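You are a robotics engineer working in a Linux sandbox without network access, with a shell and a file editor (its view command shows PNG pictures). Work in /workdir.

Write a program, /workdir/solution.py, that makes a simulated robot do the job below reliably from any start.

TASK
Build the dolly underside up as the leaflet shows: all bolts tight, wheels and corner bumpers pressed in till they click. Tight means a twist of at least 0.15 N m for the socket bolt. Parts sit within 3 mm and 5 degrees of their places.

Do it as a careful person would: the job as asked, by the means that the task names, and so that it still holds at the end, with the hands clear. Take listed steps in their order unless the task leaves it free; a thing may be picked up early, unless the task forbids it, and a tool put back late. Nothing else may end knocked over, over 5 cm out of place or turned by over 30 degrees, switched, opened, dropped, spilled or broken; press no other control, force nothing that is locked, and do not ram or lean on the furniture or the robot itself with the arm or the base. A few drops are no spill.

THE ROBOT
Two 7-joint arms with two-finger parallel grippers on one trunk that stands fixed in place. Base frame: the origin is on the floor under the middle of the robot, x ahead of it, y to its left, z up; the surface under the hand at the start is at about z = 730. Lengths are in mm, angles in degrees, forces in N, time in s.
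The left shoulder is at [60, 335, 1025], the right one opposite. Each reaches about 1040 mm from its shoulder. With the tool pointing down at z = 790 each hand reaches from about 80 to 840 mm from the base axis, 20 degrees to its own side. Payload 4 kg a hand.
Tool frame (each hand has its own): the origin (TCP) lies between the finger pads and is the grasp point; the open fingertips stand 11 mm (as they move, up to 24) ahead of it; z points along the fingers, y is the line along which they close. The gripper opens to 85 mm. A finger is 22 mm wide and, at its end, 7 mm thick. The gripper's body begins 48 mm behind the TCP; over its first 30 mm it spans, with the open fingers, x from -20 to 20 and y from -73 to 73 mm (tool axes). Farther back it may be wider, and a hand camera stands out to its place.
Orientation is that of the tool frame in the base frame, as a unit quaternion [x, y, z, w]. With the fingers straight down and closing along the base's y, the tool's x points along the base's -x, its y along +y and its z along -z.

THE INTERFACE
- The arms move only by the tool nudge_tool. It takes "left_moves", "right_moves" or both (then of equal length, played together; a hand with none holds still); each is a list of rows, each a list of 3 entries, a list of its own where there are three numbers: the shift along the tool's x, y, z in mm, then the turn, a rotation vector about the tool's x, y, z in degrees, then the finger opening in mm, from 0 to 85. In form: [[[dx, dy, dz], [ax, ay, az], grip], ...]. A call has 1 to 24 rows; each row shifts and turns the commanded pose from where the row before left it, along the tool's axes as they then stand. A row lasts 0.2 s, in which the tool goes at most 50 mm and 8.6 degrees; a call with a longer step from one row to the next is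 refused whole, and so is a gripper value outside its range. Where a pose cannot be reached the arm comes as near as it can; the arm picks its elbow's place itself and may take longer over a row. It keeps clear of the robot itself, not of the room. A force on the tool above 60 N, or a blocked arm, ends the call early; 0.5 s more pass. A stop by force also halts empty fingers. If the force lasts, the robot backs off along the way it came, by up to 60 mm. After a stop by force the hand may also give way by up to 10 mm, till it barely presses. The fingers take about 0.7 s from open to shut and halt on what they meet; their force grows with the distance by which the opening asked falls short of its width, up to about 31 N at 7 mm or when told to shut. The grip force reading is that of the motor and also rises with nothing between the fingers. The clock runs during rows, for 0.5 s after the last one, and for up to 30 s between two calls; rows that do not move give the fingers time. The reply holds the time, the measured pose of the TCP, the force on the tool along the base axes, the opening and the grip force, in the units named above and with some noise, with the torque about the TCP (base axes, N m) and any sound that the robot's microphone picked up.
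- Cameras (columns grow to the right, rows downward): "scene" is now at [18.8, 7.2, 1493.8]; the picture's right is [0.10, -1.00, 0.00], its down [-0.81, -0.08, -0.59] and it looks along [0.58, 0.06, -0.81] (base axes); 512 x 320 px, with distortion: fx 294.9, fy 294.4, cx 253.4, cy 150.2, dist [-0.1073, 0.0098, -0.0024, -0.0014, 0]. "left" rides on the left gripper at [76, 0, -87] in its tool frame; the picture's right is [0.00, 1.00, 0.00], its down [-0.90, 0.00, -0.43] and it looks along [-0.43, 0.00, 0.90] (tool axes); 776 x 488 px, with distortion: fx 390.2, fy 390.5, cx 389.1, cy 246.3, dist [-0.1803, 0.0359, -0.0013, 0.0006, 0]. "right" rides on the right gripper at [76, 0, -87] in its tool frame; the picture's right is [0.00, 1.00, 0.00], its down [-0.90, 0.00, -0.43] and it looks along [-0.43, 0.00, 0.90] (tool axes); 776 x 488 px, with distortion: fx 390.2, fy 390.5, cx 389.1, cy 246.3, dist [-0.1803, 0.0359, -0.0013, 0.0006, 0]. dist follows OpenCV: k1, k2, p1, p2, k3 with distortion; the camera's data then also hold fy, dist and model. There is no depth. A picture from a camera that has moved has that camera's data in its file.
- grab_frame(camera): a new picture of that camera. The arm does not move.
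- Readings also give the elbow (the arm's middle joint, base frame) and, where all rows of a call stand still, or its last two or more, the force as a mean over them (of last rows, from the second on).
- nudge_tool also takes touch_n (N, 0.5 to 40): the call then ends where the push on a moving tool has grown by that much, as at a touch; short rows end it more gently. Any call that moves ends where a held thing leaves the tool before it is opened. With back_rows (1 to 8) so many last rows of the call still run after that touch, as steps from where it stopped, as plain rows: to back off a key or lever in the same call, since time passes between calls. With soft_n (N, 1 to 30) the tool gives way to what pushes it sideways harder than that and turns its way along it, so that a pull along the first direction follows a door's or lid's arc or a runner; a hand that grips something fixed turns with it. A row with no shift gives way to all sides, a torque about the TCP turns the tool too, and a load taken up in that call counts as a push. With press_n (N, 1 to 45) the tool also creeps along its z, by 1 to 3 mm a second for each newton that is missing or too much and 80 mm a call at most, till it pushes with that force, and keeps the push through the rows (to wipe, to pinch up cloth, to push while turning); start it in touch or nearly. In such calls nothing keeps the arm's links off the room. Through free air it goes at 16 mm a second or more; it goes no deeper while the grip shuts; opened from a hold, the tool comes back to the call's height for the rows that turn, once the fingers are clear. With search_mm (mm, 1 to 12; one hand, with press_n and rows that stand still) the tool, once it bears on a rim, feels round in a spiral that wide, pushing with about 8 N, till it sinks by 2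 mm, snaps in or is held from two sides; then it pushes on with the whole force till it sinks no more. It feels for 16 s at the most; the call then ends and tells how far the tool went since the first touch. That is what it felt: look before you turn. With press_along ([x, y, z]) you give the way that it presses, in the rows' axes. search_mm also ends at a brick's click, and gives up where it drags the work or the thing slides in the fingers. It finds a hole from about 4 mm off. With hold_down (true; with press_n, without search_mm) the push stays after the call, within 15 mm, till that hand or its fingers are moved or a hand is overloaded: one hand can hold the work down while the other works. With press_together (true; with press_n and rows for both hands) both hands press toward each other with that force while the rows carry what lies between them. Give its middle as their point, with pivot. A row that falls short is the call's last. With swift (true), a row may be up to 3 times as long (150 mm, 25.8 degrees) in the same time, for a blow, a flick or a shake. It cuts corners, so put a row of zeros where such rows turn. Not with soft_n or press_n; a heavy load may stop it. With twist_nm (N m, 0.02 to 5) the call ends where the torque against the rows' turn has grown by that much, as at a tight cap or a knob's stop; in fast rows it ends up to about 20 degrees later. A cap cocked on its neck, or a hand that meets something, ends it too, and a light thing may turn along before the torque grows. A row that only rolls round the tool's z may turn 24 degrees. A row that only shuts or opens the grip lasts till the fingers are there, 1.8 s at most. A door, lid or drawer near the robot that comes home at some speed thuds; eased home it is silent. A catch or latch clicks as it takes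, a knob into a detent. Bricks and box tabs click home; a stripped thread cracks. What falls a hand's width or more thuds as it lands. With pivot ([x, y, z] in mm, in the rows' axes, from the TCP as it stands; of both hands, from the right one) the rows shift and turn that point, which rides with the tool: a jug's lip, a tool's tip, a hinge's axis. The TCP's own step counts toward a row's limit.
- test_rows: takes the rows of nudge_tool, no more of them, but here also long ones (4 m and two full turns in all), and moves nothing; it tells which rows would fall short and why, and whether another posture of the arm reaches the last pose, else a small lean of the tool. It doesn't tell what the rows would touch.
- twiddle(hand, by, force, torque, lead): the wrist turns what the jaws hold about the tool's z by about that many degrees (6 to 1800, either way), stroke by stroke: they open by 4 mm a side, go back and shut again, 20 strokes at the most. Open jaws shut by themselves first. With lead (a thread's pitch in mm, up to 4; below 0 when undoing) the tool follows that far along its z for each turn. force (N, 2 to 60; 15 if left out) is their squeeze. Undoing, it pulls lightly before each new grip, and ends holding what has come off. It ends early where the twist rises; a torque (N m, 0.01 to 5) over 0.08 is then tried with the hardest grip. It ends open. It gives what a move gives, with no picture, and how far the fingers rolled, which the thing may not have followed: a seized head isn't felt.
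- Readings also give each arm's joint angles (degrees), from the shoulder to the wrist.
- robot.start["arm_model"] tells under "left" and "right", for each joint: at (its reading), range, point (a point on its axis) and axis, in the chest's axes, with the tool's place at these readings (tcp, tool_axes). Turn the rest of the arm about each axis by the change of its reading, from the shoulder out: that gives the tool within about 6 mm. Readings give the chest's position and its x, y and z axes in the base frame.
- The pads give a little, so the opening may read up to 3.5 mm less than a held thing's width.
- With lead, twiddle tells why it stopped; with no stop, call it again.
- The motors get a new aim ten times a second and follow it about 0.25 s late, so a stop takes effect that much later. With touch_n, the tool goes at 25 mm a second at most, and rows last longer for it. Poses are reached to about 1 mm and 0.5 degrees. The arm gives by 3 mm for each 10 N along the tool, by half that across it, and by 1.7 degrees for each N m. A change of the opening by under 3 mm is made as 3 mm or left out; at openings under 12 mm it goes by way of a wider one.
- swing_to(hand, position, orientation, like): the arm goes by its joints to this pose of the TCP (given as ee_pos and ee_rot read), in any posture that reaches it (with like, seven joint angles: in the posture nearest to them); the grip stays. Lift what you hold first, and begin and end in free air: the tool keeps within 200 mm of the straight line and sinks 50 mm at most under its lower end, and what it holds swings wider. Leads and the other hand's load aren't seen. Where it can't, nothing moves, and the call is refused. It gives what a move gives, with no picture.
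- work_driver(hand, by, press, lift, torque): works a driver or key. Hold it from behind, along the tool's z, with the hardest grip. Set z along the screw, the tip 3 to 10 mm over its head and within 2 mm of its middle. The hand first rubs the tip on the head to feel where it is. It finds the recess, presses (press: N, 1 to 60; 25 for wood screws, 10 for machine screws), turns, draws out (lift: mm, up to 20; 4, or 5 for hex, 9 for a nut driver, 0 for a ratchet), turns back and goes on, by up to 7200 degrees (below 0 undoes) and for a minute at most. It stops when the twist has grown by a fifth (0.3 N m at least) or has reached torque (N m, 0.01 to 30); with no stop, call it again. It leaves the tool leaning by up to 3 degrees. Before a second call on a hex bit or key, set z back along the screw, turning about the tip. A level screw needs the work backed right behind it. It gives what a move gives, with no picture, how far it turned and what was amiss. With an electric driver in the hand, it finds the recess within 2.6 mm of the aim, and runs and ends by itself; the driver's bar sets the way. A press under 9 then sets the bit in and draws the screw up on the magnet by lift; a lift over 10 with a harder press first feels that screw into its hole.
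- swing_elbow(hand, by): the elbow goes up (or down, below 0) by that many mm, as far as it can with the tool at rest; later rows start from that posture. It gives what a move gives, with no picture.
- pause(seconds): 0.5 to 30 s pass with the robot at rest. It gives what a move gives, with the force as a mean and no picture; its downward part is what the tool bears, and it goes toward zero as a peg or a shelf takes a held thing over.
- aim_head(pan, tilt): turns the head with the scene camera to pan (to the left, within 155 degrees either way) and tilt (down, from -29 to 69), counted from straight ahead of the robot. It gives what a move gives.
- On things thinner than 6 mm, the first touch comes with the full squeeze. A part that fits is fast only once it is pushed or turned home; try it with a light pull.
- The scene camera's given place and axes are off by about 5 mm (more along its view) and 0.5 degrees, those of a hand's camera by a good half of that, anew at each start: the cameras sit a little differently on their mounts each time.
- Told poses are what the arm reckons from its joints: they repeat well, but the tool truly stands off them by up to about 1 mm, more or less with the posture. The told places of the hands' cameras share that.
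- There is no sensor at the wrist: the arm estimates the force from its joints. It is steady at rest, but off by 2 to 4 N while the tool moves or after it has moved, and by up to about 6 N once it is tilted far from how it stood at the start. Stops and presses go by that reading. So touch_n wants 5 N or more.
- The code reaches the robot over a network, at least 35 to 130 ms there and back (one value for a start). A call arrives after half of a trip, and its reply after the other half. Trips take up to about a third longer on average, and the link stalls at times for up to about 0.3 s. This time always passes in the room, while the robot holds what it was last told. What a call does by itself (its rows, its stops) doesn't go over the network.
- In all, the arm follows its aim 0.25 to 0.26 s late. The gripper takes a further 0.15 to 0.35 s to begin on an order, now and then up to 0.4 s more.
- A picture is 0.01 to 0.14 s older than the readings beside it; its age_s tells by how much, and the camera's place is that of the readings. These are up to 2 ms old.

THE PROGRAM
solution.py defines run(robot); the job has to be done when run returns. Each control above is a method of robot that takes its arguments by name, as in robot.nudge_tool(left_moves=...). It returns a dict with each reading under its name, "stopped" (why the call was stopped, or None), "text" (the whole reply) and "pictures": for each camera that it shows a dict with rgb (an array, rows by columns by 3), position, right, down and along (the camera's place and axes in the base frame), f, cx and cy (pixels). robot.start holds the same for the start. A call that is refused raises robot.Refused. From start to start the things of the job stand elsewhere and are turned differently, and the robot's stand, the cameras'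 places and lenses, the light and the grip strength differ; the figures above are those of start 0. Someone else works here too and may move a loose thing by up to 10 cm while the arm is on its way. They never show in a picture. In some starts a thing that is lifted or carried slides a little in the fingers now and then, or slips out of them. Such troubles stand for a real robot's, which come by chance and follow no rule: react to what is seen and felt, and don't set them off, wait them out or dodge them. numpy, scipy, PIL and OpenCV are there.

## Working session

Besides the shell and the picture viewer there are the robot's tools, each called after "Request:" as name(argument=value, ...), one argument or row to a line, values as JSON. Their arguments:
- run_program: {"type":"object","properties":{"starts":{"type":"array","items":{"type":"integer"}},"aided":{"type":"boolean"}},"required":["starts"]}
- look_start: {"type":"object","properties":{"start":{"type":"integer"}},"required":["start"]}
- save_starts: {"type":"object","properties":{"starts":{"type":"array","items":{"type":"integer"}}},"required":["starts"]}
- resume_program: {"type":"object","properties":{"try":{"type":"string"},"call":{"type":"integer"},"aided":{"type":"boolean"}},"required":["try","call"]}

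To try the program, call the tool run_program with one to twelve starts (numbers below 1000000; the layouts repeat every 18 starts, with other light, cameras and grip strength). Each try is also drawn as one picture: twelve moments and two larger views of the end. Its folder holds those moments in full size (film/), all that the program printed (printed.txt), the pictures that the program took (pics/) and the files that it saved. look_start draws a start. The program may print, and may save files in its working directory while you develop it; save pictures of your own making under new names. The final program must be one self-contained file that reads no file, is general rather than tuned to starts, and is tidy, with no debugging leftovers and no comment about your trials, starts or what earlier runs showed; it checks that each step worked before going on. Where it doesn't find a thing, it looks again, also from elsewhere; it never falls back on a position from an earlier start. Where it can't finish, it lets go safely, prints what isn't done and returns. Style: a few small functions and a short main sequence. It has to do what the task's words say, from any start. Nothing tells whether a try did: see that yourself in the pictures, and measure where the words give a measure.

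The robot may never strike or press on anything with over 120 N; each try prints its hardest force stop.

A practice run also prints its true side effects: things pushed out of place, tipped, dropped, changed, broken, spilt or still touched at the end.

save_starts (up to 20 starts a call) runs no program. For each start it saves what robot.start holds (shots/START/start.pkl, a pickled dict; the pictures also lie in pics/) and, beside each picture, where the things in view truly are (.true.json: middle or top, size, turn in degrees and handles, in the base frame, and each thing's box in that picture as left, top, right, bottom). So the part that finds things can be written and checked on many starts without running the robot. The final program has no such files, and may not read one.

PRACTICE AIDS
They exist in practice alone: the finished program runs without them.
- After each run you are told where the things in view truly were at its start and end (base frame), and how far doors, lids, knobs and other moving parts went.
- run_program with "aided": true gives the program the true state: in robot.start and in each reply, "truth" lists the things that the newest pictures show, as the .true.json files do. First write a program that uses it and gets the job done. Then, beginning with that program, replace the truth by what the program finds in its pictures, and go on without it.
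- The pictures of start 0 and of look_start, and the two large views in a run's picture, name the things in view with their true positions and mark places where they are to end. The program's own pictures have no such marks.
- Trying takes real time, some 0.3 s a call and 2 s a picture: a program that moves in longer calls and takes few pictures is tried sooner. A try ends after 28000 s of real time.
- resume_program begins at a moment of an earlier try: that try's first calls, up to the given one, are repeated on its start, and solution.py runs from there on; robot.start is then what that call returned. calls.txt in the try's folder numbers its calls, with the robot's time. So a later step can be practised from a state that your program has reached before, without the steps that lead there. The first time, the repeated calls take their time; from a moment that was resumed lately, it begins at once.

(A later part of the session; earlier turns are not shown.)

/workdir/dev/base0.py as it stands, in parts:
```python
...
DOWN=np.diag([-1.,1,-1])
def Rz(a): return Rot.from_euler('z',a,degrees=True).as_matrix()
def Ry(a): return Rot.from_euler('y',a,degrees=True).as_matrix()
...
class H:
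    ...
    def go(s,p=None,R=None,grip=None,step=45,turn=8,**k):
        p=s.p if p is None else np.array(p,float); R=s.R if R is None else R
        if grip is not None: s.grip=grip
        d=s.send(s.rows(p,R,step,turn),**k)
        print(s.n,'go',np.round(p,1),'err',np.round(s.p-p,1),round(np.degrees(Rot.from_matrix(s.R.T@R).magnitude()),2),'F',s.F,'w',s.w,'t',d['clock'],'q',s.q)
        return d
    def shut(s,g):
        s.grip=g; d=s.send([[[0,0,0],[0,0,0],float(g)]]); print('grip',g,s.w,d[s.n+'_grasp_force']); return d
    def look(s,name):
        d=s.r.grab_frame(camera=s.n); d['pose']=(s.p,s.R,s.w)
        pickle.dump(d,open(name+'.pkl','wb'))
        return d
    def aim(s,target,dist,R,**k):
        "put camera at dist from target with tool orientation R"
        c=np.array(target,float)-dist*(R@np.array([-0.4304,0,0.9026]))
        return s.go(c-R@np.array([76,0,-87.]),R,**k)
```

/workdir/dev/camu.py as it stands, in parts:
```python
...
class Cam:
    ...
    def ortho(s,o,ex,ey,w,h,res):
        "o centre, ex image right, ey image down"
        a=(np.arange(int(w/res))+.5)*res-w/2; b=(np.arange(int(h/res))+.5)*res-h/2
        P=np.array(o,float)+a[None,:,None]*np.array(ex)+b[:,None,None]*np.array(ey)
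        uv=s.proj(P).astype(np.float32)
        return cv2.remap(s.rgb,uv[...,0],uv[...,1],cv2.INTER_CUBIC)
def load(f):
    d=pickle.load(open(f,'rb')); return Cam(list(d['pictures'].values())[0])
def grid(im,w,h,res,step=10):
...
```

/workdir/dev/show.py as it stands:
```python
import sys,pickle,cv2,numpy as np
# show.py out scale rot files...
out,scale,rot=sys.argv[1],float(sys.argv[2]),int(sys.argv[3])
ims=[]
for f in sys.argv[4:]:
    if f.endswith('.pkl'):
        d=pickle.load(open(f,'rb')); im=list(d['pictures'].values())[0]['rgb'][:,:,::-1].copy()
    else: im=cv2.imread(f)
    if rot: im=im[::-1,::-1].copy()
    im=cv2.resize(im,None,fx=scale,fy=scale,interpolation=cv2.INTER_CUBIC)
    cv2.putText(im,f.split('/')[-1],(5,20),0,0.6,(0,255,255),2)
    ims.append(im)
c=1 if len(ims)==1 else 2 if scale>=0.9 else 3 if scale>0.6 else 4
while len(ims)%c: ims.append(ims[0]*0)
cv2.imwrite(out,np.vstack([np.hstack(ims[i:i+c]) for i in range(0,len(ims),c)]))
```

View /workdir/view/a.png

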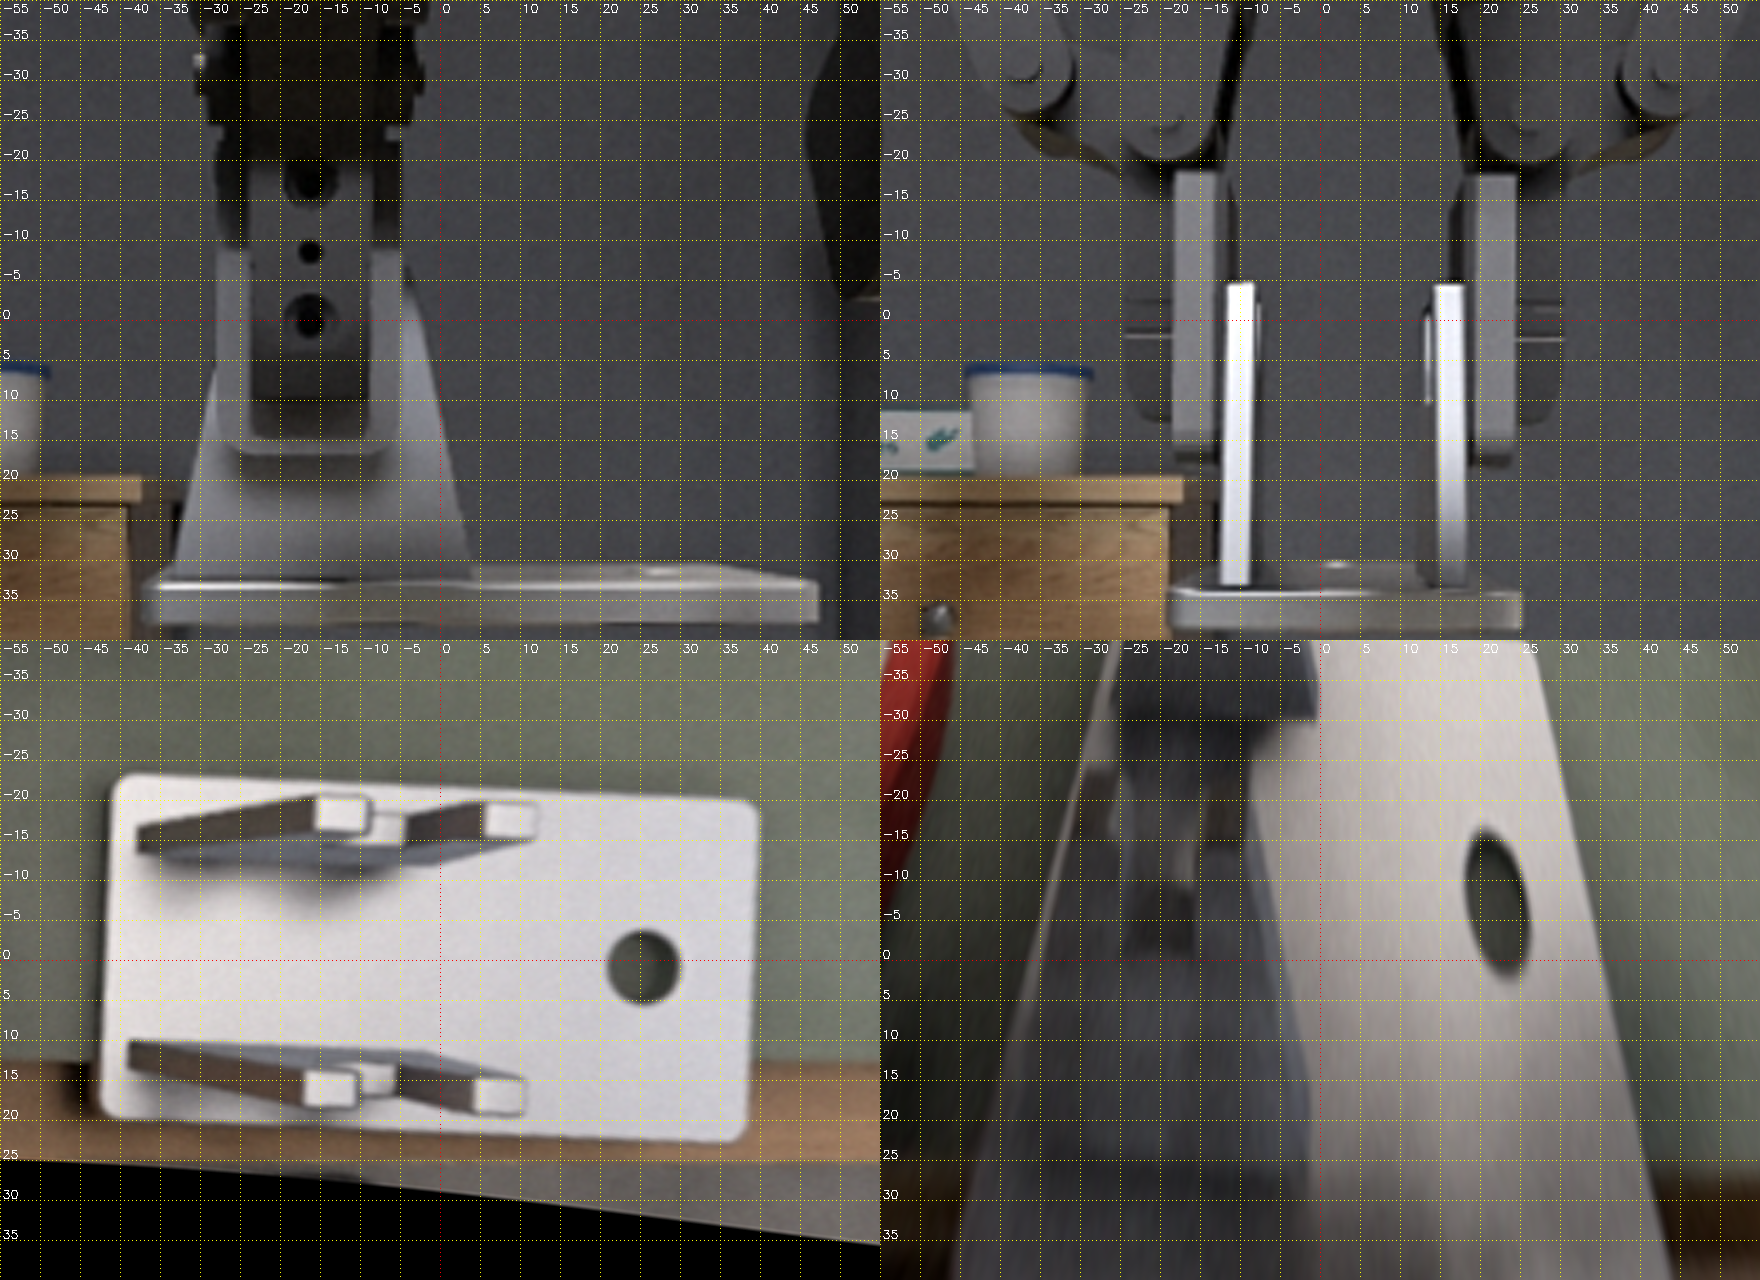

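```bash
cd /workdir; cat > dev/e3.py <<'E'
def run(robot):
    L=H(robot,'left'); R=H(robot,'right')
    C=np.array([585,50,760.])
    for A,B,park in ((L,R,[400,-400,1000]),(R,L,[400,450,1000])):
        B.go(park,DOWN)
        for i,(yaw,pit,d,off) in enumerate([(0,0,330,[50,0,0]),(0,15,260,[40,0,0]),(0,-15,250,[0,0,0]),(60,0,300,[0,0,0]),(90,0,300,[0,30,0]),(135,0,300,[-30,0,0]),(180,0,300,[-50,0,0]),(180,25,260,[-50,0,0]),(90,20,240,[0,0,0]),(0,0,200,[-50,70,0]),(0,0,200,[-50,-70,0])]):
            A.aim(C+off,d,Rz(yaw)@DOWN@Ry(pit)); A.look(f'cal_{A.n}{i}')
    R.go([450,-350,1000],DOWN)
    P=np.array([520,100,900.])
    L.go(P+[0,100,100],DOWN); L.go(P,DOWN)
    R.go([450,-350,1000],Rz(60)@DOWN@Ry(-40))
    R.aim(P+[0,0,90],380,Rz(90)@DOWN@Ry(-64.5)); R.look('hand0')
    L.go(P,Rz(90)@DOWN); R.look('hand1')
    L.shut(0); R.look('hand2'); L.shut(85)
    L.go([449,289,850],DOWN); L.go([449,289,772],DOWN); L.shut(0); L.go([449,289,850],DOWN); L.go(P,Rz(90)@DOWN)
    R.aim(P+[0,0,-13],150,Rz(90)@DOWN@Ry(-64.5)); R.look('wheelside')
    L.look('wheelin')
E
cat dev/base0.py dev/e3.py > solution.py
```

```text
(no output)
```

Request:
run_program(
  starts=[0],
)

```text
start 0: the program ran to its end; ended at 82 s after 65 calls; force stops 0; side effects: dolly wheel2 is still touched; picture: runs/006_start0/film.png
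truly, at the start (base frame, mm): castor fork middle [415.0, 92.0, 764.0], turned 24.0 degrees; castor fork middle [373.0, 207.0, 764.0], turned -92.0 degrees; castor fork middle [680.0, 336.0, 764.0], turned -165.0 degrees; castor fork middle [773.0, 322.0, 752.0], turned 87.0 degrees; socket bolt middle [510.0, -406.0, 741.0], turned -141.0 degrees; castor wheel middle [692.0, 465.0, 759.0], turned 12.0 degrees; corner bumper middle [385.0, -217.0, 750.0], turned 158.0 degrees; socket bolt middle [503.0, -329.0, 747.0], turned 99.0 degrees; castor wheel middle [518.0, 484.0, 759.0], turned 113.0 degrees; corner bumper middle [382.0, -31.0, 750.0], turned -9.0 degrees; socket bolt middle [399.0, -311.0, 747.0], turned 3.0 degrees; castor wheel middle [449.0, 289.0, 759.0], turned 3.0 degrees; corner bumper middle [608.0, -296.0, 750.0], turned 159.0 degrees; socket bolt middle [443.0, -220.0, 747.0], turned 39.0 degrees; castor wheel middle [374.0, 294.0, 759.0], turned -54.0 degrees; corner bumper middle [394.0, -130.0, 750.0], turned 83.0 degrees
truly, at the end (base frame, mm): castor fork middle [415.0, 92.0, 764.0], turned 24.0 degrees; castor fork middle [373.0, 207.0, 764.0], turned -92.0 degrees; castor fork middle [680.0, 336.0, 764.0], turned -165.0 degrees; castor fork middle [773.0, 322.0, 752.0], turned 87.0 degrees; socket bolt middle [510.0, -406.0, 741.0], turned -141.0 degrees; castor wheel middle [692.0, 465.0, 759.0], turned 12.0 degrees; corner bumper middle [385.0, -217.0, 750.0], turned 158.0 degrees; socket bolt middle [503.0, -329.0, 747.0], turned 99.0 degrees; castor wheel middle [518.0, 484.0, 759.0], turned 113.0 degrees; corner bumper middle [382.0, -31.0, 750.0], turned -9.0 degrees; socket bolt middle [399.0, -311.0, 747.0], turned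 3.0 degrees; castor wheel middle [521.0, 101.0, 886.0], turned 93.0 degrees; corner bumper middle [608.0, -296.0, 750.0], turned 159.0 degrees; socket bolt middle [443.0, -220.0, 747.0], turned 39.0 degrees; castor wheel middle [374.0, 294.0, 759.0], turned -54.0 degrees; corner bumper middle [394.0, -130.0, 750.0], turned 83.0 degrees
ht go [585.   26.9 943.8] err [-21.9 -20.   -0.4] 25.07 F [-0.9  0.8  1.3] w 85.3 t 42.0 q [  11.5   77.5 -110.1   56.    90.3  113.3  175.3]
right go [592.6  12.4 943.8] err [-30.9  -5.3  -0.3] 69.5 F [1.4 0.  0.6] w 85.3 t 43.0 q [  12.9   80.2 -116.8   56.4   96.8  117.5  175.6]
right go [588.1  50.  943.8] err [-26.2 -43.   -0.5] 114.5 F [1.6 0.1 0.8] w 85.3 t 43.9 q [  12.9   80.2 -116.8   56.3   96.8  117.5  175.6]
right go [505.1  50.  909. ] err [ 56.  -43.   33.4] 116.26 F [0.6 0.1 1. ] w 85.3 t 44.9 q [  12.8   80.4 -116.8   56.8   96.7  117.5  175.3]
right go [585.   68.7 891.1] err [-25.1 -60.7  50.2] 30.95 F [-0.1 -0.5 -0.1] w 85.3 t 45.9 q [  13.1   80.3 -116.4   56.5   96.7  117.6  175.7]
right go [524.9 120.  853.5] err [0.8 0.6 0.6] 0.47 F [0.3 0.4 1.8] w 85.3 t 48.5 q [ 23.   78.8 -91.4  50.9  82.3  97.9 105.2]
right go [524.9 -20.  853.5] err [ 1.  -0.1  0.3] 0.43 F [-0.7  1.4  0.1] w 85.3 t 50.9 q [  2.3  78.2 -94.8  76.3  79.8  97.4 100.7]
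right go [ 450. -350. 1000.] err [-1.4  0.1 -0.6] 0.26 F [ 0.2  2.  -0.3] w 85.3 t 53.4 q [ -49.5   58.8 -107.2   98.1   56.1  100.   123.5]
left go [ 520.  200. 1000.] err [0.2 2.6 0.9] 0.28 F [2.4 0.3 0.1] w 85.3 t 56.2 q [-20.2  39.6 -65.7  81.6  36.1  81.2 134.4]
left go [520. 100. 900.] err [-0.6 -1.  -0.8] 0.28 F [ 1.4  0.2 -0.6] w 85.3 t 58.4 q [ -3.6  48.5 -57.7  83.9  42.1  70.8 120.6]
right go [ 450. -350. 1000.] err [0.7 0.3 0. ] 0.27 F [0.1 0.4 0.4] w 85.3 t 61.0 q [ -54.3   97.7 -149.1  113.4   71.6  106.7  175.7]
right go [ 520.  -168.7 1021.2] err [ -51.8 -132.6  -14.7] 28.71 F [-1.   0.7  0.9] w 85.3 t 62.8 q [ -37.4  104.9 -163.9  111.3   77.1  117.6  175.4]
left go [520. 100. 900.] err [0.4 0.  1.2] 0.4 F [ 0.8  0.3 -1.2] w 85.3 t 65.9 q [  5.8  40.8 -36.   83.5  25.1  64.3  43.9]
grip 0 0.0 22.6
grip 85 85.3 0.1
left go [449. 289. 850.] err [-0.3 -0.3 -0.1] 0.43 F [-0.6  0.  -1.2] w 85.3 t 73.2 q [-33.8  42.4 -60.8 112.3  46.7  53.8 129. ]
left go [449. 289. 772.] err [-0.8  0.5  0.2] 0.54 F [ 0.2  0.7 -0.2] w 85.3 t 74.2 q [-27.8  50.  -51.7 115.3  57.6  45.7 120.4]
grip 0 50.0 30.3
left go [449. 289. 850.] err [ 0.2 -0.1 -0.5] 0.47 F [ 0.   1.  -2.7] w 50.0 t 77.3 q [-33.9  42.7 -61.1 112.2  47.   54.1 129.1]
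left go [520. 100. 900.] err [ 1.2  0.2 -0.9] 0.49 F [-0.4 -0.7 -2.6] w 50.0 t 80.3 q [  6.2  40.8 -35.5  83.5  25.1  64.1  43.9]
right go [520.   61.2 918.2] err [ -38.2 -260.1   64.2] 21.04 F [0.1 1.3 0.3] w 85.3 t 81.5 q [ -21.4  112.2 -167.7  114.8   87.1  117.4  175.3]
```

```bash
cd /workdir/runs/006_start0; python3 ../../dev/show.py ../../view/b.png 0.61 1 cal_left?.pkl cal_left10.pkl wheelin.pkl; cd /workdir; cat > dev/m1.py <<'E'
import sys; sys.path.insert(0,'dev')
from camu import *
r=.45
ims=[]
for n in ('hand0','hand1','hand2'):
    c=load(f'runs/006_start0/{n}.pkl')
    ims.append(grid(c.ortho([520,100,1020],[1,0,0],[0,0,-1],260,320,r),260,320,r,20))
c=load(f'runs/006_start0/wheelside.pkl')
w=grid(c.ortho([520,100,887],[1,0,0],[0,0,-1],90,50,.1),90,50,.1,5)
a=np.hstack(ims); w=np.pad(w,((0,0),(0,a.shape[1]-w.shape[1]),(0,0)))
cv2.imwrite('view/a.png',np.vstack([a,w]))
E
python3 dev/m1.py
```

```text
(no output)
```

View /workdir/view/a.png

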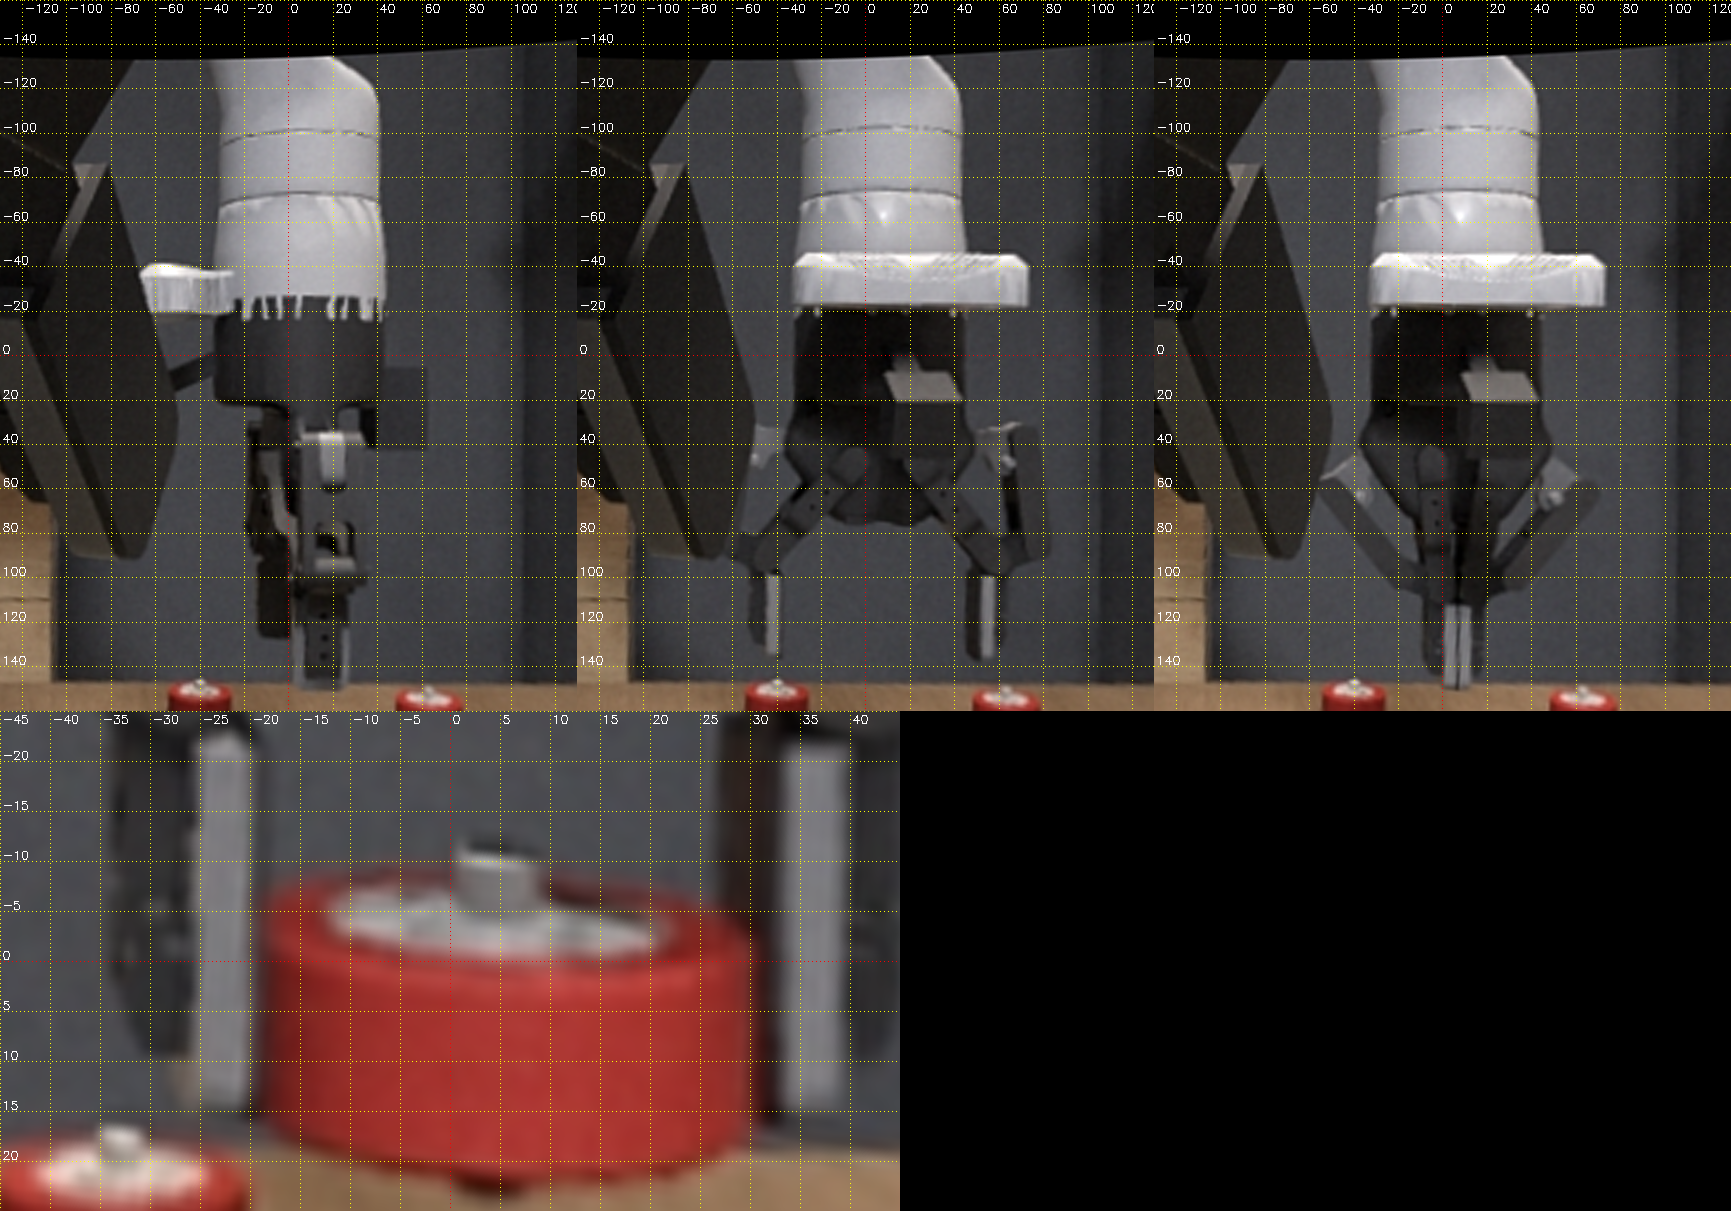

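View /workdir/view/b.png

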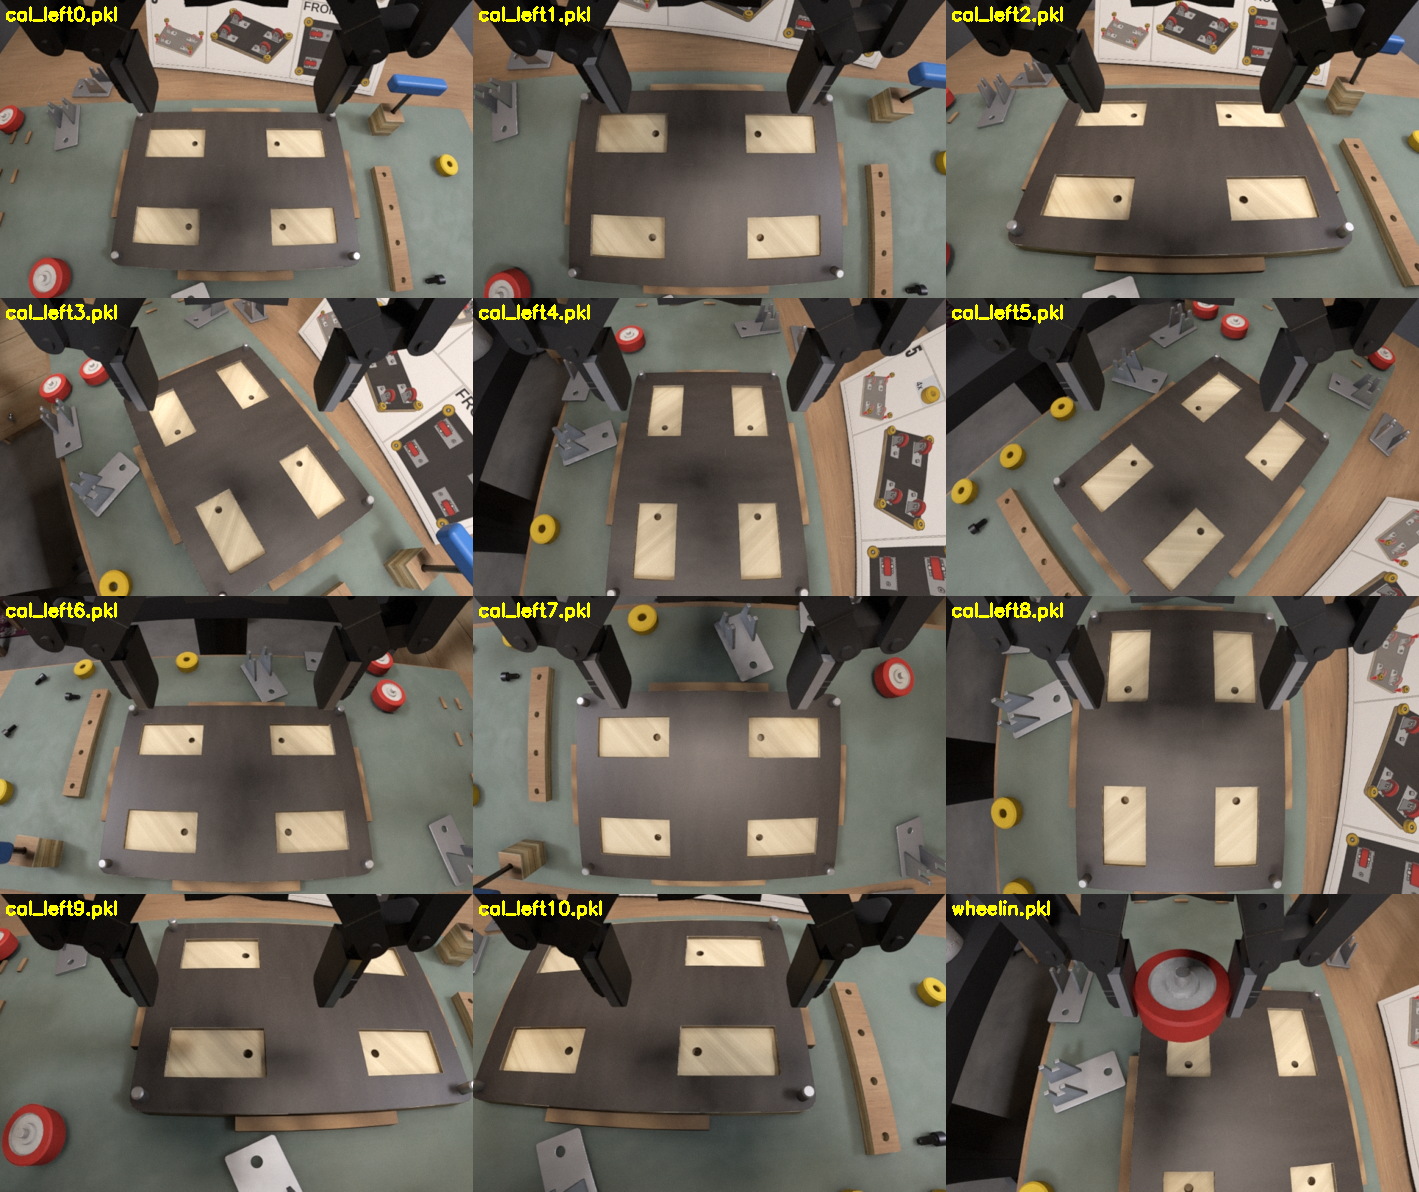

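```bash
cd /workdir; mkdir -p src; cat > src/a_geom.py <<'E'
"""Builds the dolly as its leaflet shows: forks, bolts, wheels, then corner bumpers.

Lengths are in mm and angles in degrees. A pose is a 4x4 matrix, in the base frame unless told otherwise.
"""
import itertools

import cv2
import numpy as np
from scipy.optimize import least_squares
from scipy.spatial import ConvexHull
from scipy.spatial.transform import Rotation

X, Y, Z = np.eye(3)


class Trouble(Exception):
    """A step has not worked; the caller may look again and retry."""


# ---------------------------------------------------------------- geometry

def unit(v):
    return v / np.maximum(np.linalg.norm(v, axis=-1, keepdims=True), 1e-9)


def length(v):
    return np.linalg.norm(v, axis=-1)


def angle(a, b):
    return np.degrees(np.arccos(np.clip(unit(a) @ unit(b), -1, 1)))


def shift(*by):
    pose = np.eye(4)
    pose[:3, 3] = np.ravel(by)
    return pose


def turn(vector):
    pose = np.eye(4)
    pose[:3, :3] = cv2.Rodrigues(np.radians(np.array(vector, float)))[0]
    return pose


def turn_of(pose):
    return Rotation.from_matrix(pose[..., :3, :3]).as_rotvec(degrees=True)


def frame(origin, z, y=None):
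    """The pose at origin with the given z axis and a y axis as near to y as can be."""
    z = unit(np.array(z, float))
    x = unit(np.cross(np.eye(3)[np.argmin(abs(z))] if y is None else y, z))
    pose = shift(origin)
    pose[:3, :3] = np.c_[x, np.cross(z, x), z]
    return pose


def inverse(pose):
    return np.linalg.inv(pose)


def carry(pose, points):
    return np.asarray(points, float) @ np.swapaxes(pose[..., :3, :3], -1, -2) + (
        pose[:3, 3] if pose.ndim == 2 else pose[..., None, :3, 3])


def nudged(pose, step):
    """The pose shifted by step[:3] and turned about its own origin by step[3:]."""
    out = turn(step[3:]) @ pose
    out[:3, 3] = pose[:3, 3] + step[:3]
    return out


def step_between(a, b):
    return np.r_[b[:3, 3] - a[:3, 3], turn_of(b @ inverse(a))]


def ring(radius, z, centre=(0, 0), corners=32):
    a = np.arange(corners) * 2 * np.pi / corners
    return np.c_[centre[0] + radius * np.cos(a), centre[1] + radius * np.sin(a), np.full(corners, z)]


def box(x, y, z):
    return np.array(list(itertools.product(x, y, z)), float)


def lathe(*profile, centre=(0, 0)):
    return np.vstack([ring(radius, z, centre) for radius, z in profile])


def slab(half_x, half_y, radius, z):
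    corners = box((radius - half_x, half_x - radius), (radius - half_y, half_y - radius), z)
    return (corners[:, None] + ring(radius, 0, corners=12)).reshape(-1, 3)


def rim(points, facing):
    """Edge rows (start, end, two face normals) for the rim of a recess; points run anticlockwise."""
    ends = np.roll(points, -1, 0)
    up = np.tile(facing, (len(points), 1))
    return np.stack([points, ends, up, unit(np.cross(Z, ends - points))], 1)


class Shape:
    """A rigid body made of convex pieces, with the edges that a camera can see of it."""

    def __init__(self, *pieces, rims=()):
        self.corners = np.vstack(pieces)
        self.pieces, self.planes, edges = pieces, [], list(rims)
        for points in pieces:
            hull = ConvexHull(points)
            self.planes.append(np.unique(hull.equations.round(4), axis=0))
            normals = hull.equations[:, :3]
            edges.append([[*points[np.delete(hull.simplices[i], k)], normals[i], normals[j]]
                          for i, row in enumerate(hull.neighbors) for k, j in enumerate(row)
                          if i < j and normals[i] @ normals[j] < 0.9999])
        self.edges = np.concatenate(edges)
        self.middle = (self.corners.min(0) + self.corners.max(0)) / 2
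        self.radius = length(self.corners - self.middle).max()

    def distance(self, points):
        """How far points lie outside the body at least; below zero inside it."""
        return np.min([(points @ p[:, :3].T + p[:, 3]).max(-1) for p in self.planes], 0)

    def hides(self, points, eye, grown=-0.15):
        """Which points the body, grown by so much, hides from an eye."""
        hidden = np.zeros(len(points), bool)
        for planes in self.planes:
            near = points @ planes[:, :3].T + planes[:, 3] - grown
            rate = planes[:, :3] @ eye + planes[:, 3] - grown - near
            cut = -near / np.where(abs(rate) < 1e-9, 1e-9, rate)
            enter = np.where(rate < 0, cut, 0).max(1).clip(0)
            hidden |= enter < np.where(rate >= 0, cut, 1).min(1)
        return hidden

    def outline(self, eye, spacing, creases=True):
        """Points and tangents along the edges seen from an eye in the body's own frame."""
        start, end, first, second = np.moveaxis(self.edges, 1, 0)
        front = [np.sum(normal * (eye - start), 1) > 0 for normal in (first, second)]
        sharp = np.sum(first * second, 1) < (0.5 if creases else -2)
        seen = (front[0] != front[1]) | (front[0] & sharp)
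        start, along = start[seen], (end - start)[seen]
        total = np.r_[0, np.cumsum(length(along))]
        marks = np.arange(spacing / 2, total[-1], spacing)
        index = np.searchsorted(total, marks) - 1
        tangents = unit(along[index])
        points = start[index] + tangents * (marks - total[index])[:, None]
        free = ~self.hides(points, eye)
        return points[free], tangents[free]
E
cat > dev/kin1.py <<'E'
import sys,pickle,re,numpy as np
exec(open('src/a_geom.py').read())
d=pickle.load(open('shots/0/start.pkl','rb'))
def fk(m,q):
    T=shift(0,0,1025)
    for p,a,q0,qq in zip(m['point'],m['axis'],m['at'],q):
        T=T@shift(p)@turn(unit(np.array(a))*(qq-q0))@shift(-np.array(p))
    E=shift(m['tcp']); E[:3,:3]=np.array(m['tool_axes']).T
    return T@E
for l in open('runs/006_start0/printed.txt'):
    if ' go ' in l:
        g=re.findall(r'\[(.*?)\]',l); v=[np.array(x.split(),float) for x in g]
        print(l.split()[0],np.round(fk(d['arm_model'][l.split()[0]],v[3])[:3,3]-v[0]-v[1],1),v[3])
for n in ('left','right'):
    m=d['arm_model'][n]; T=np.eye(4)
    for p,a,q0 in zip(m['point'],m['axis'],m['at']):
        print(n,np.round(carry(T,p),1),np.round(T[:3,:3]@a,3))
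        T=T@shift(p)@turn(unit(np.array(a))*(-q0))@shift(-np.array(p))
    print(np.round(fk(m,np.zeros(7)),2))
E
python3 dev/kin1.py | awk 'NR%2==0 || NR>30'
```

```text
left [ 0.1 -0.5  0.9] [ 12.7  45.5 -37.   60.   25.8  82.  135.5]
left [ 0.3 -0.2  0.1] [ 17.4  36.2 -29.7  95.3  38.2  46.6 114. ]
left [-0.4 -0.7  0.6] [ 23.6  46.3 -14.9  56.6  11.   78.1  54.1]
left [-0.2 -0.4  0.5] [ 29.8  43.8   4.6  59.9  -3.5  76.3 -25.7]
left [-0.2  0.1  0.1] [ -4.9  47.6 -40.2  78.9  12.4  53.1  60.5]
left [-0.1 -0.1  0.3] [ 15.2  56.  -48.   70.6  41.   70.7 116.6]
right [ 0.  -0.6  0.4] [ 24.   55.  -42.   41.8  33.2  91.4 129.4]
right [0.2 0.1 0.5] [ 25.   45.4 -37.   80.9  45.1  58.4 105.2]
right [-0.4  0.5  0.3] [  11.5   77.5 -110.1   56.    90.3  113.3  175.3]
right [0.1 0.4 0.9] [  12.9   80.2 -116.8   56.3   96.8  117.5  175.6]
right [ 0.1 -0.1  0.4] [  13.1   80.3 -116.4   56.5   96.7  117.6  175.7]
right [-0.3  0.2  0.4] [  2.3  78.2 -94.8  76.3  79.8  97.4 100.7]
left [ 0.3  0.1 -0. ] [-20.2  39.6 -65.7  81.6  36.1  81.2 134.4]
right [-0.1  0.1 -0.3] [ -54.3   97.7 -149.1  113.4   71.6  106.7  175.7]
left [-0.   0.5 -0.5] [  5.8  40.8 -36.   83.5  25.1  64.3  43.9]
left [0.4 0.3 0. ] [-33.8  42.4 -60.8 112.3  46.7  53.8 129. ]
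left [0.3 0.3 0.1] [-27.8  50.  -51.7 115.3  57.6  45.7 120.4]
left [0.3 0.3 0.1] [-33.9  42.7 -61.1 112.2  47.   54.1 129.1]
left [0.  0.  0.5] [  6.2  40.8 -35.5  83.5  25.1  64.1  43.9]
right [ 0.2 -0.1 -0.1] [ -21.4  112.2 -167.7  114.8   87.1  117.4  175.3]
left [  60.   330.  -128.4] [ 0.  0. -1.]
left [ 60.  335.4   0. ] [-0.  1.  0.]
left [ 60.1 341.7 210.4] [-0.  0.  1.]
left [ 60.  335.4 420.7] [-0.  1. -0.]
left [ 60.  329.  629.2] [-0.  0.  1.]
left [ 60.  328.8 735.1] [-0.  1. -0.]
left [ 60.  328.6 902.5] [0. 0. 1.]
[[-1.00000e+00  0.00000e+00  0.00000e+00  6.01100e+01]
 [-0.00000e+00 -1.00000e+00  0.00000e+00  3.28540e+02]
 [ 0.00000e+00  0.00000e+00  1.00000e+00  2.06962e+03]
 [ 0.00000e+00  0.00000e+00  0.00000e+00  1.00000e+00]]
right [  60.  -330.  -128.4] [0. 0. 1.]
right [  60.  -335.3    0. ] [-0.  1.  0.]
right [  60.  -341.7  210.4] [ 0.  0. -1.]
right [  60.  -335.4  420.7] [0. 1. 0.]
right [  59.9 -329.   629.1] [ 0. -0. -1.]
right [  59.9 -328.8  735.1] [ 0.  1. -0.]
right [  59.9 -328.6  902.5] [ 0. -0. -1.]
[[-1.0000e+00 -0.0000e+00 -0.0000e+00  5.9830e+01]
 [ 0.0000e+00 -1.0000e+00  0.0000e+00 -3.2865e+02]
 [-0.0000e+00  0.0000e+00  1.0000e+00  2.0696e+03]
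 [ 0.0000e+00  0.0000e+00  0.0000e+00  1.0000e+00]]
```

```bash
cd /workdir; cat > dev/v0.py <<'E'
exec(open('/workdir/src/a_geom.py').read())
import pickle
OPP=np.array([[1/3,1/3,1/3],[-1,2,-1],[0.8,0,-0.8]],np.float32)*np.array([[1],[0.8],[1]],np.float32)
class View:
    def __init__(s,p,tool=None):
        s.rgb=p['rgb']; s.told=frame(p['position'],p['along'],p['down']); s.pose=s.told.copy(); s.tool=tool
        s.K=np.array([[p['f'],0,p['cx']],[0,p['fy'],p['cy']],[0,0,1.]]); s.D=np.array(p['dist'],float)
        im=s.rgb.astype(np.float32)@OPP.T
        s.feat=np.dstack([cv2.GaussianBlur(im[...,0],(0,0),.6),cv2.GaussianBlur(im[...,1:],(0,0),1.0)])
    def pixels(s,P,pose=None):
        pose=s.pose if pose is None else pose
        Q=(P-pose[:3,3])@pose[:3,:3]; z=np.maximum(Q[...,2],1); x=Q[...,0]/z; y=Q[...,1]/z; r=np.minimum(x*x+y*y,3)
        k1,k2,p1,p2,k3=s.D; g=1+r*(k1+r*(k2+r*k3))
        return np.stack([s.K[0,0]*(x*g+2*p1*x*y+p2*(r+2*x*x))+s.K[0,2], s.K[1,1]*(y*g+p1*(r+2*y*y)+2*p2*x*y)+s.K[1,2]],-1)
def sample(im,uv):
    uv=uv.astype(np.float32); return cv2.remap(im,uv[...,0],uv[...,1],cv2.INTER_CUBIC,borderMode=cv2.BORDER_REPLICATE)
def tip(w): return 24.3-57*(1-np.sqrt(1-((w/2-0)/66)**2))
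def fingers(w):
    P=[]
    for s in (1,-1):
        t=tip(w); y=w/2
        P+=[box((-11,11),(s*y,s*(y+7)),(t-38,t)),box((-8,8),(s*y,s*(y+13)),(t-38,t-4)),np.vstack([box((-15,15),(s*y,s*(y+31)),(t-37,)),box((-20,20),(s*5,s*(60+w/7)),(-70,))])]
    return Shape(*P,box((-20,20),(-45,45),(-100,-45)))
def measure(v,T,P,tg,W,hand=None):
    Pw=carry(T,P); uv=v.pixels(Pw); t=v.pixels(carry(T,P+tg*.2))-uv; n=unit(t)@[[0,1],[-1,0]]
    ok=(uv>W+2).all(1)&(uv<np.array(v.rgb.shape[1::-1])-W-3).all(1)
    if hand is not None: I=inverse(v.tool); ok&=~hand.hides(carry(I,Pw),carry(I,v.pose[:3,3]),2.0)
    s=np.arange(-W-1,W+1.01,.5)
    pr=sample(v.feat,uv[:,None]+s[None,:,None]*n[:,None])
    g=length(pr[:,2:]-pr[:,:-2]); s=s[1:-1]
    pk=(g[:,1:-1]>=g[:,2:])&(g[:,1:-1]>g[:,:-2])
    sc=np.where(pk,g[:,1:-1]*np.exp(-.5*(s[1:-1]/W)**2*2),0); k=sc.argmax(1)+1; i=np.arange(len(k))
    a,b,c=g[i,k-1],g[i,k],g[i,k+1]
    off=s[k]+.25*(a-c)/np.minimum(a-2*b+c,-1e-6)
    st=b/(pr[...,0].mean(1)+15); ok&=sc.max(1)>0
    return uv+off[:,None]*n,n,ok,st
def loadv(f):
    d=pickle.load(open(f,'rb')); p,R,w=d['pose']; T=shift(p); T[:3,:3]=R
    v=View(list(d['pictures'].values())[0],T); v.w=w; v.hand=fingers(w); return v
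def draw(v,items,scale=3,pad=25,size=None):
    uvs=[v.pixels(P) for P in items]; a=np.vstack(uvs)
    lo=np.clip(a.min(0)-pad,0,None).astype(int); hi=np.minimum(a.max(0)+pad,v.rgb.shape[1::-1]).astype(int)
    if size: 
        scale=size/max(hi-lo)
    im=cv2.resize(v.rgb[lo[1]:hi[1],lo[0]:hi[0],::-1],None,fx=scale,fy=scale,interpolation=cv2.INTER_CUBIC)
    im=(255*(im/255.)**.7).astype(np.uint8)
    for uv,c in zip(uvs,[(0,255,0),(255,0,255),(255,255,0),(0,0,255)]*9):
        for u in ((uv-lo+.5)*scale-.5): cv2.circle(im,tuple(np.round(u).astype(int)),1 if size is None or size>500 else 0,c,-1)
    if size: im=np.pad(im[:size,:size],((0,max(0,size-im.shape[0])),(0,max(0,size-im.shape[1])),(0,0)))
    return im
E
cat > dev/cal1.py <<'E'
exec(open('/workdir/dev/v0.py').read())
import sys
np.set_printoptions(precision=2,suppress=True,linewidth=150)
def deckpts(d,eye):
    px,py,hx,hy,hole,hr,dep,pinx,piny,pinz,pinr,dx,dy=d
    P=[];Tg=[];K=[]
    for sx,sy in itertools.product((1,-1),repeat=2):
        c=np.array([sx*px,sy*py,0])
        for s in (1,-1):
            for a in np.linspace(-.85,.85,14): P.append(c+[s*hx,a*hy,0]); Tg.append(Y); K.append(0 if s*(eye[0]-sx*57-s*22.5)>2 else -1)
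            for a in np.linspace(-.8,.8,8): P.append(c+[a*hx,s*hy,0]); Tg.append(X); K.append(1 if s*(eye[1]-sy*85-s*41.5)>2 else -1)
        for q in ring(1,0,corners=14): P.append(np.array([sx*px,sy*hole,-dep])+hr*q); Tg.append(np.cross(Z,q)); K.append(2)
        for q in ring(1,0,corners=14): P.append(np.array([sx*pinx,sy*piny,pinz])+pinr*q); Tg.append(np.cross(Z,q)); K.append(3)
    for s in (1,-1):
        for a in np.r_[np.linspace(-.88,-.55,8),np.linspace(.55,.88,8)]:
            P.append(np.array([s*dx,a*dy,0])); Tg.append(Y); K.append(4 if s*(eye[0]-s*110)<0 else -1)
            P.append(np.array([a*dx,s*dy,0])); Tg.append(X); K.append(4 if s*(eye[1]-s*155)<0 else -1)
    return np.array(P),np.array(Tg),np.array(K)
for hand in ('left','right'):
  V=[loadv(f'runs/006_start0/cal_{hand}{i}.pkl') for i in range(11)]
  print('mount',[np.round((inverse(v.tool)@v.told)[:3,3],1) for v in V[:5]])
  x=np.r_[585,50,760,0,0,0,np.zeros(6),57,85,22.5,41.5,58,4,3,97,142,15,4,110,155]
  for W in (10,8,5,3,2,2):
    M=[]
    for v in V:
        T=shift(x[:3])@turn(x[3:6]); v.pose=v.told@shift(x[6:9])@turn(x[9:12]); eye=carry(inverse(T),v.pose[:3,3])
        P,Tg,K=deckpts(x[12:],eye); uv,n,ok,st=measure(v,T,P,Tg,W,v.hand); ok&=(K>=0)&(st>.04)
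        if W>3: ok&=K!=3
        M.append((eye,uv,n,ok,K))
    def res(x,split=False):
        T=shift(x[:3])@turn(x[3:6]); out=[]; P=carry(T,deckpts(x[12:],Z)[0])
        for v,(eye,uv,n,ok,K) in zip(V,M):
            out.append(((v.pixels(P,v.told@shift(x[6:9])@turn(x[9:12]))-uv)*n).sum(1)[ok])
        return out if split else np.concatenate(out+[(x[12:]-x0[12:])*(1 if W<5 else 100)*.1])
    x0=x.copy(); x=least_squares(res,x,loss='soft_l1',f_scale=.3).x
  print(hand,'deck',x[:6],'mount',x[6:12],'\n dims',x[12:])
  r=res(x,True); print([round(float(np.median(abs(a))),2) for a in r]); K=np.concatenate([m[4][m[3]] for m in M]); r=np.concatenate(r)
  print([ (k,round(float(np.median(abs(r[K==k]))),2)) for k in range(5)])
  # per-view camera shift
  for v,(eye,uv,n,ok,K) in zip(V,M):
      T=shift(x[:3])@turn(x[3:6]); P=carry(T,deckpts(x[12:],Z)[0]); C=v.told@shift(x[6:9])@turn(x[9:12])
      s=least_squares(lambda s:((v.pixels(P,shift(s)@C)-uv)*n).sum(1)[ok],np.zeros(3),loss='soft_l1',f_scale=.3); print(s.x,end=' ')
  print()
E
python3 dev/cal1.py
```

```text
mount [array([ 77.1,  -0.1, -88.2]), array([ 76.5,   0.1, -87.9]), array([ 75.8,   0.4, -87.8]), array([ 76.5,  -0.2, -87.5]), array([ 76.2,  -0.3, -87.3])]
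left deck [585.29  50.99 760.75  -0.01   0.03   0.23] mount [-0.2   1.02 -3.56 -0.16  0.08 -0.37] 
 dims [ 58.12  85.23  22.88  40.93  59.22   3.95   4.93  98.16 143.25  14.93   4.08 110.11 155.3 ]
[0.32, 0.28, 0.23, 0.27, 0.17, 0.31, 0.32, 0.17, 0.34, 0.39, 0.4]
[(0, 0.16), (1, 0.34), (2, 0.26), (3, 0.42), (4, 0.29)]
[ 0.05  0.5  -0.3 ] [ 0.21  0.1  -0.04] [ 0.02 -0.17 -0.04] [-0.19  0.13  0.25] [ 0.06 -0.22  0.36] [ 0.16  0.19 -0.34] [-0.13  0.24  0.19] [-0.11 -0.09  0.1 ] [-0.1  -0.4   0.06] [-0.1  -0.45  0.26] [ 0.27  0.46 -0.82] 
mount [array([ 76.3,   0.2, -85.8]), array([ 76.2,   0.5, -85.8]), array([ 76.7,   1. , -86.1]), array([ 75.9,   0.4, -85.5]), array([ 75.5,   0.4, -85.7])]
right deck [585.29  50.84 758.3   -0.09   0.18  -0.  ] mount [ 3.16  1.86  2.85 -0.21  0.15 -0.19] 
 dims [ 58.01  85.24  22.89  41.13  57.05   0.01  -2.34  97.96 143.19  13.95   4.4  109.88 154.86]
[0.41, 0.37, 0.27, 0.44, 0.41, 0.26, 0.2, 0.23, 0.43, 0.34, 0.25]
[(0, 0.16), (1, 0.37), (2, 0.79), (3, 0.72), (4, 0.24)]
[-0.1   0.37  0.01] [ 0.05  0.08 -0.28] [ 0.04 -0.35 -0.09] [0.06 0.06 0.54] [-0.22  0.1   0.31] [ 0.03 -0.01  0.07] [ 0.13  0.   -0.2 ] [-0.05 -0.16  0.11] [-0.24 -0.07 -0.07] [ 0.12  0.   -0.18] [ 0.05  0.01 -0.11] 
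```

```bash
cd /workdir; sed -i 's/57,85,22.5,41.5,58,4,3,97,142,15,4,110,155/58,86,22.7,41.7,59,4,4,98,143,15,4.3,110,155/; s/sx\*57-s/sx*58-s/' dev/cal1.py; sed -i 's/(1 if W<5 else 100)/(1 if W<3 else 1000)/; s/(10,8,5,3,2,2)/(10,10,8,5,3,2,1.5,1.5)/' dev/cal1.py; cat >> dev/cal1.py <<'E'
  if hand=='left':
    ims=[]
    for i,c in ((9,(-58,86)),(10,(-58,-86)),(8,(58,86)),(2,(-58,86))):
        v=V[i]; v.pose=v.told@shift(x[6:9])@turn(x[9:12]); T=shift(x[:3])@turn(x[3:6])
        P,_,K=deckpts(x[12:],Z); P=P[length(P[:,:2]-c)<75]
        ims.append(draw(v,[carry(T,P)],size=800,pad=12))
    cv2.imwrite('view/a.png',np.vstack([np.hstack(ims[:2]),np.hstack(ims[2:])])[:1400])
E
python3 dev/cal1.py | grep -v '^mount'
```

```text
left deck [585.28  51.01 760.74   0.01   0.02   0.23] mount [-0.24  1.02 -3.65 -0.16  0.09 -0.36] 
 dims [ 58.13  85.99  22.87  41.7   59.24   3.95   4.92  98.2  143.4   15.17   3.96 110.15 155.34]
[0.35, 0.27, 0.19, 0.27, 0.15, 0.28, 0.32, 0.16, 0.33, 0.34, 0.4]
[(0, 0.16), (1, 0.34), (2, 0.25), (3, 0.34), (4, 0.28)]
[ 0.05  0.52 -0.25] [ 0.22  0.11 -0.05] [ 0.03 -0.14 -0.04] [-0.22  0.1   0.34] [ 0.06 -0.27  0.42] [ 0.15  0.19 -0.35] [-0.11  0.27  0.26] [-0.11 -0.09  0.09] [-0.11 -0.39  0.15] [-0.06 -0.43  0.15] [ 0.27  0.5  -0.87] 
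right deck [585.37  50.64 758.46   0.1    0.14   0.16] mount [ 2.5   2.16  3.06 -0.2   0.27 -0.24] 
 dims [ 57.94  86.04  22.79  41.84  58.92   4.09   4.96  97.94 142.82  15.27   3.9  109.76 154.61]
[0.29, 0.2, 0.36, 0.38, 0.23, 0.13, 0.12, 0.11, 0.28, 0.15, 0.19]
[(0, 0.16), (1, 0.23), (2, 0.19), (3, 0.25), (4, 0.27)]
[-0.05  0.34  0.1 ] [-0.01  0.02 -0.07] [ 0.05 -0.43 -0.09] [0.11 0.08 0.5 ] [-0.24  0.11  0.3 ] [ 0.04 -0.03  0.11] [ 0.09 -0.05 -0.06] [-0.03 -0.21  0.18] [-0.26 -0.1  -0.02] [ 0.1  -0.02 -0.18] [ 0.16  0.17 -0.3 ] 
```

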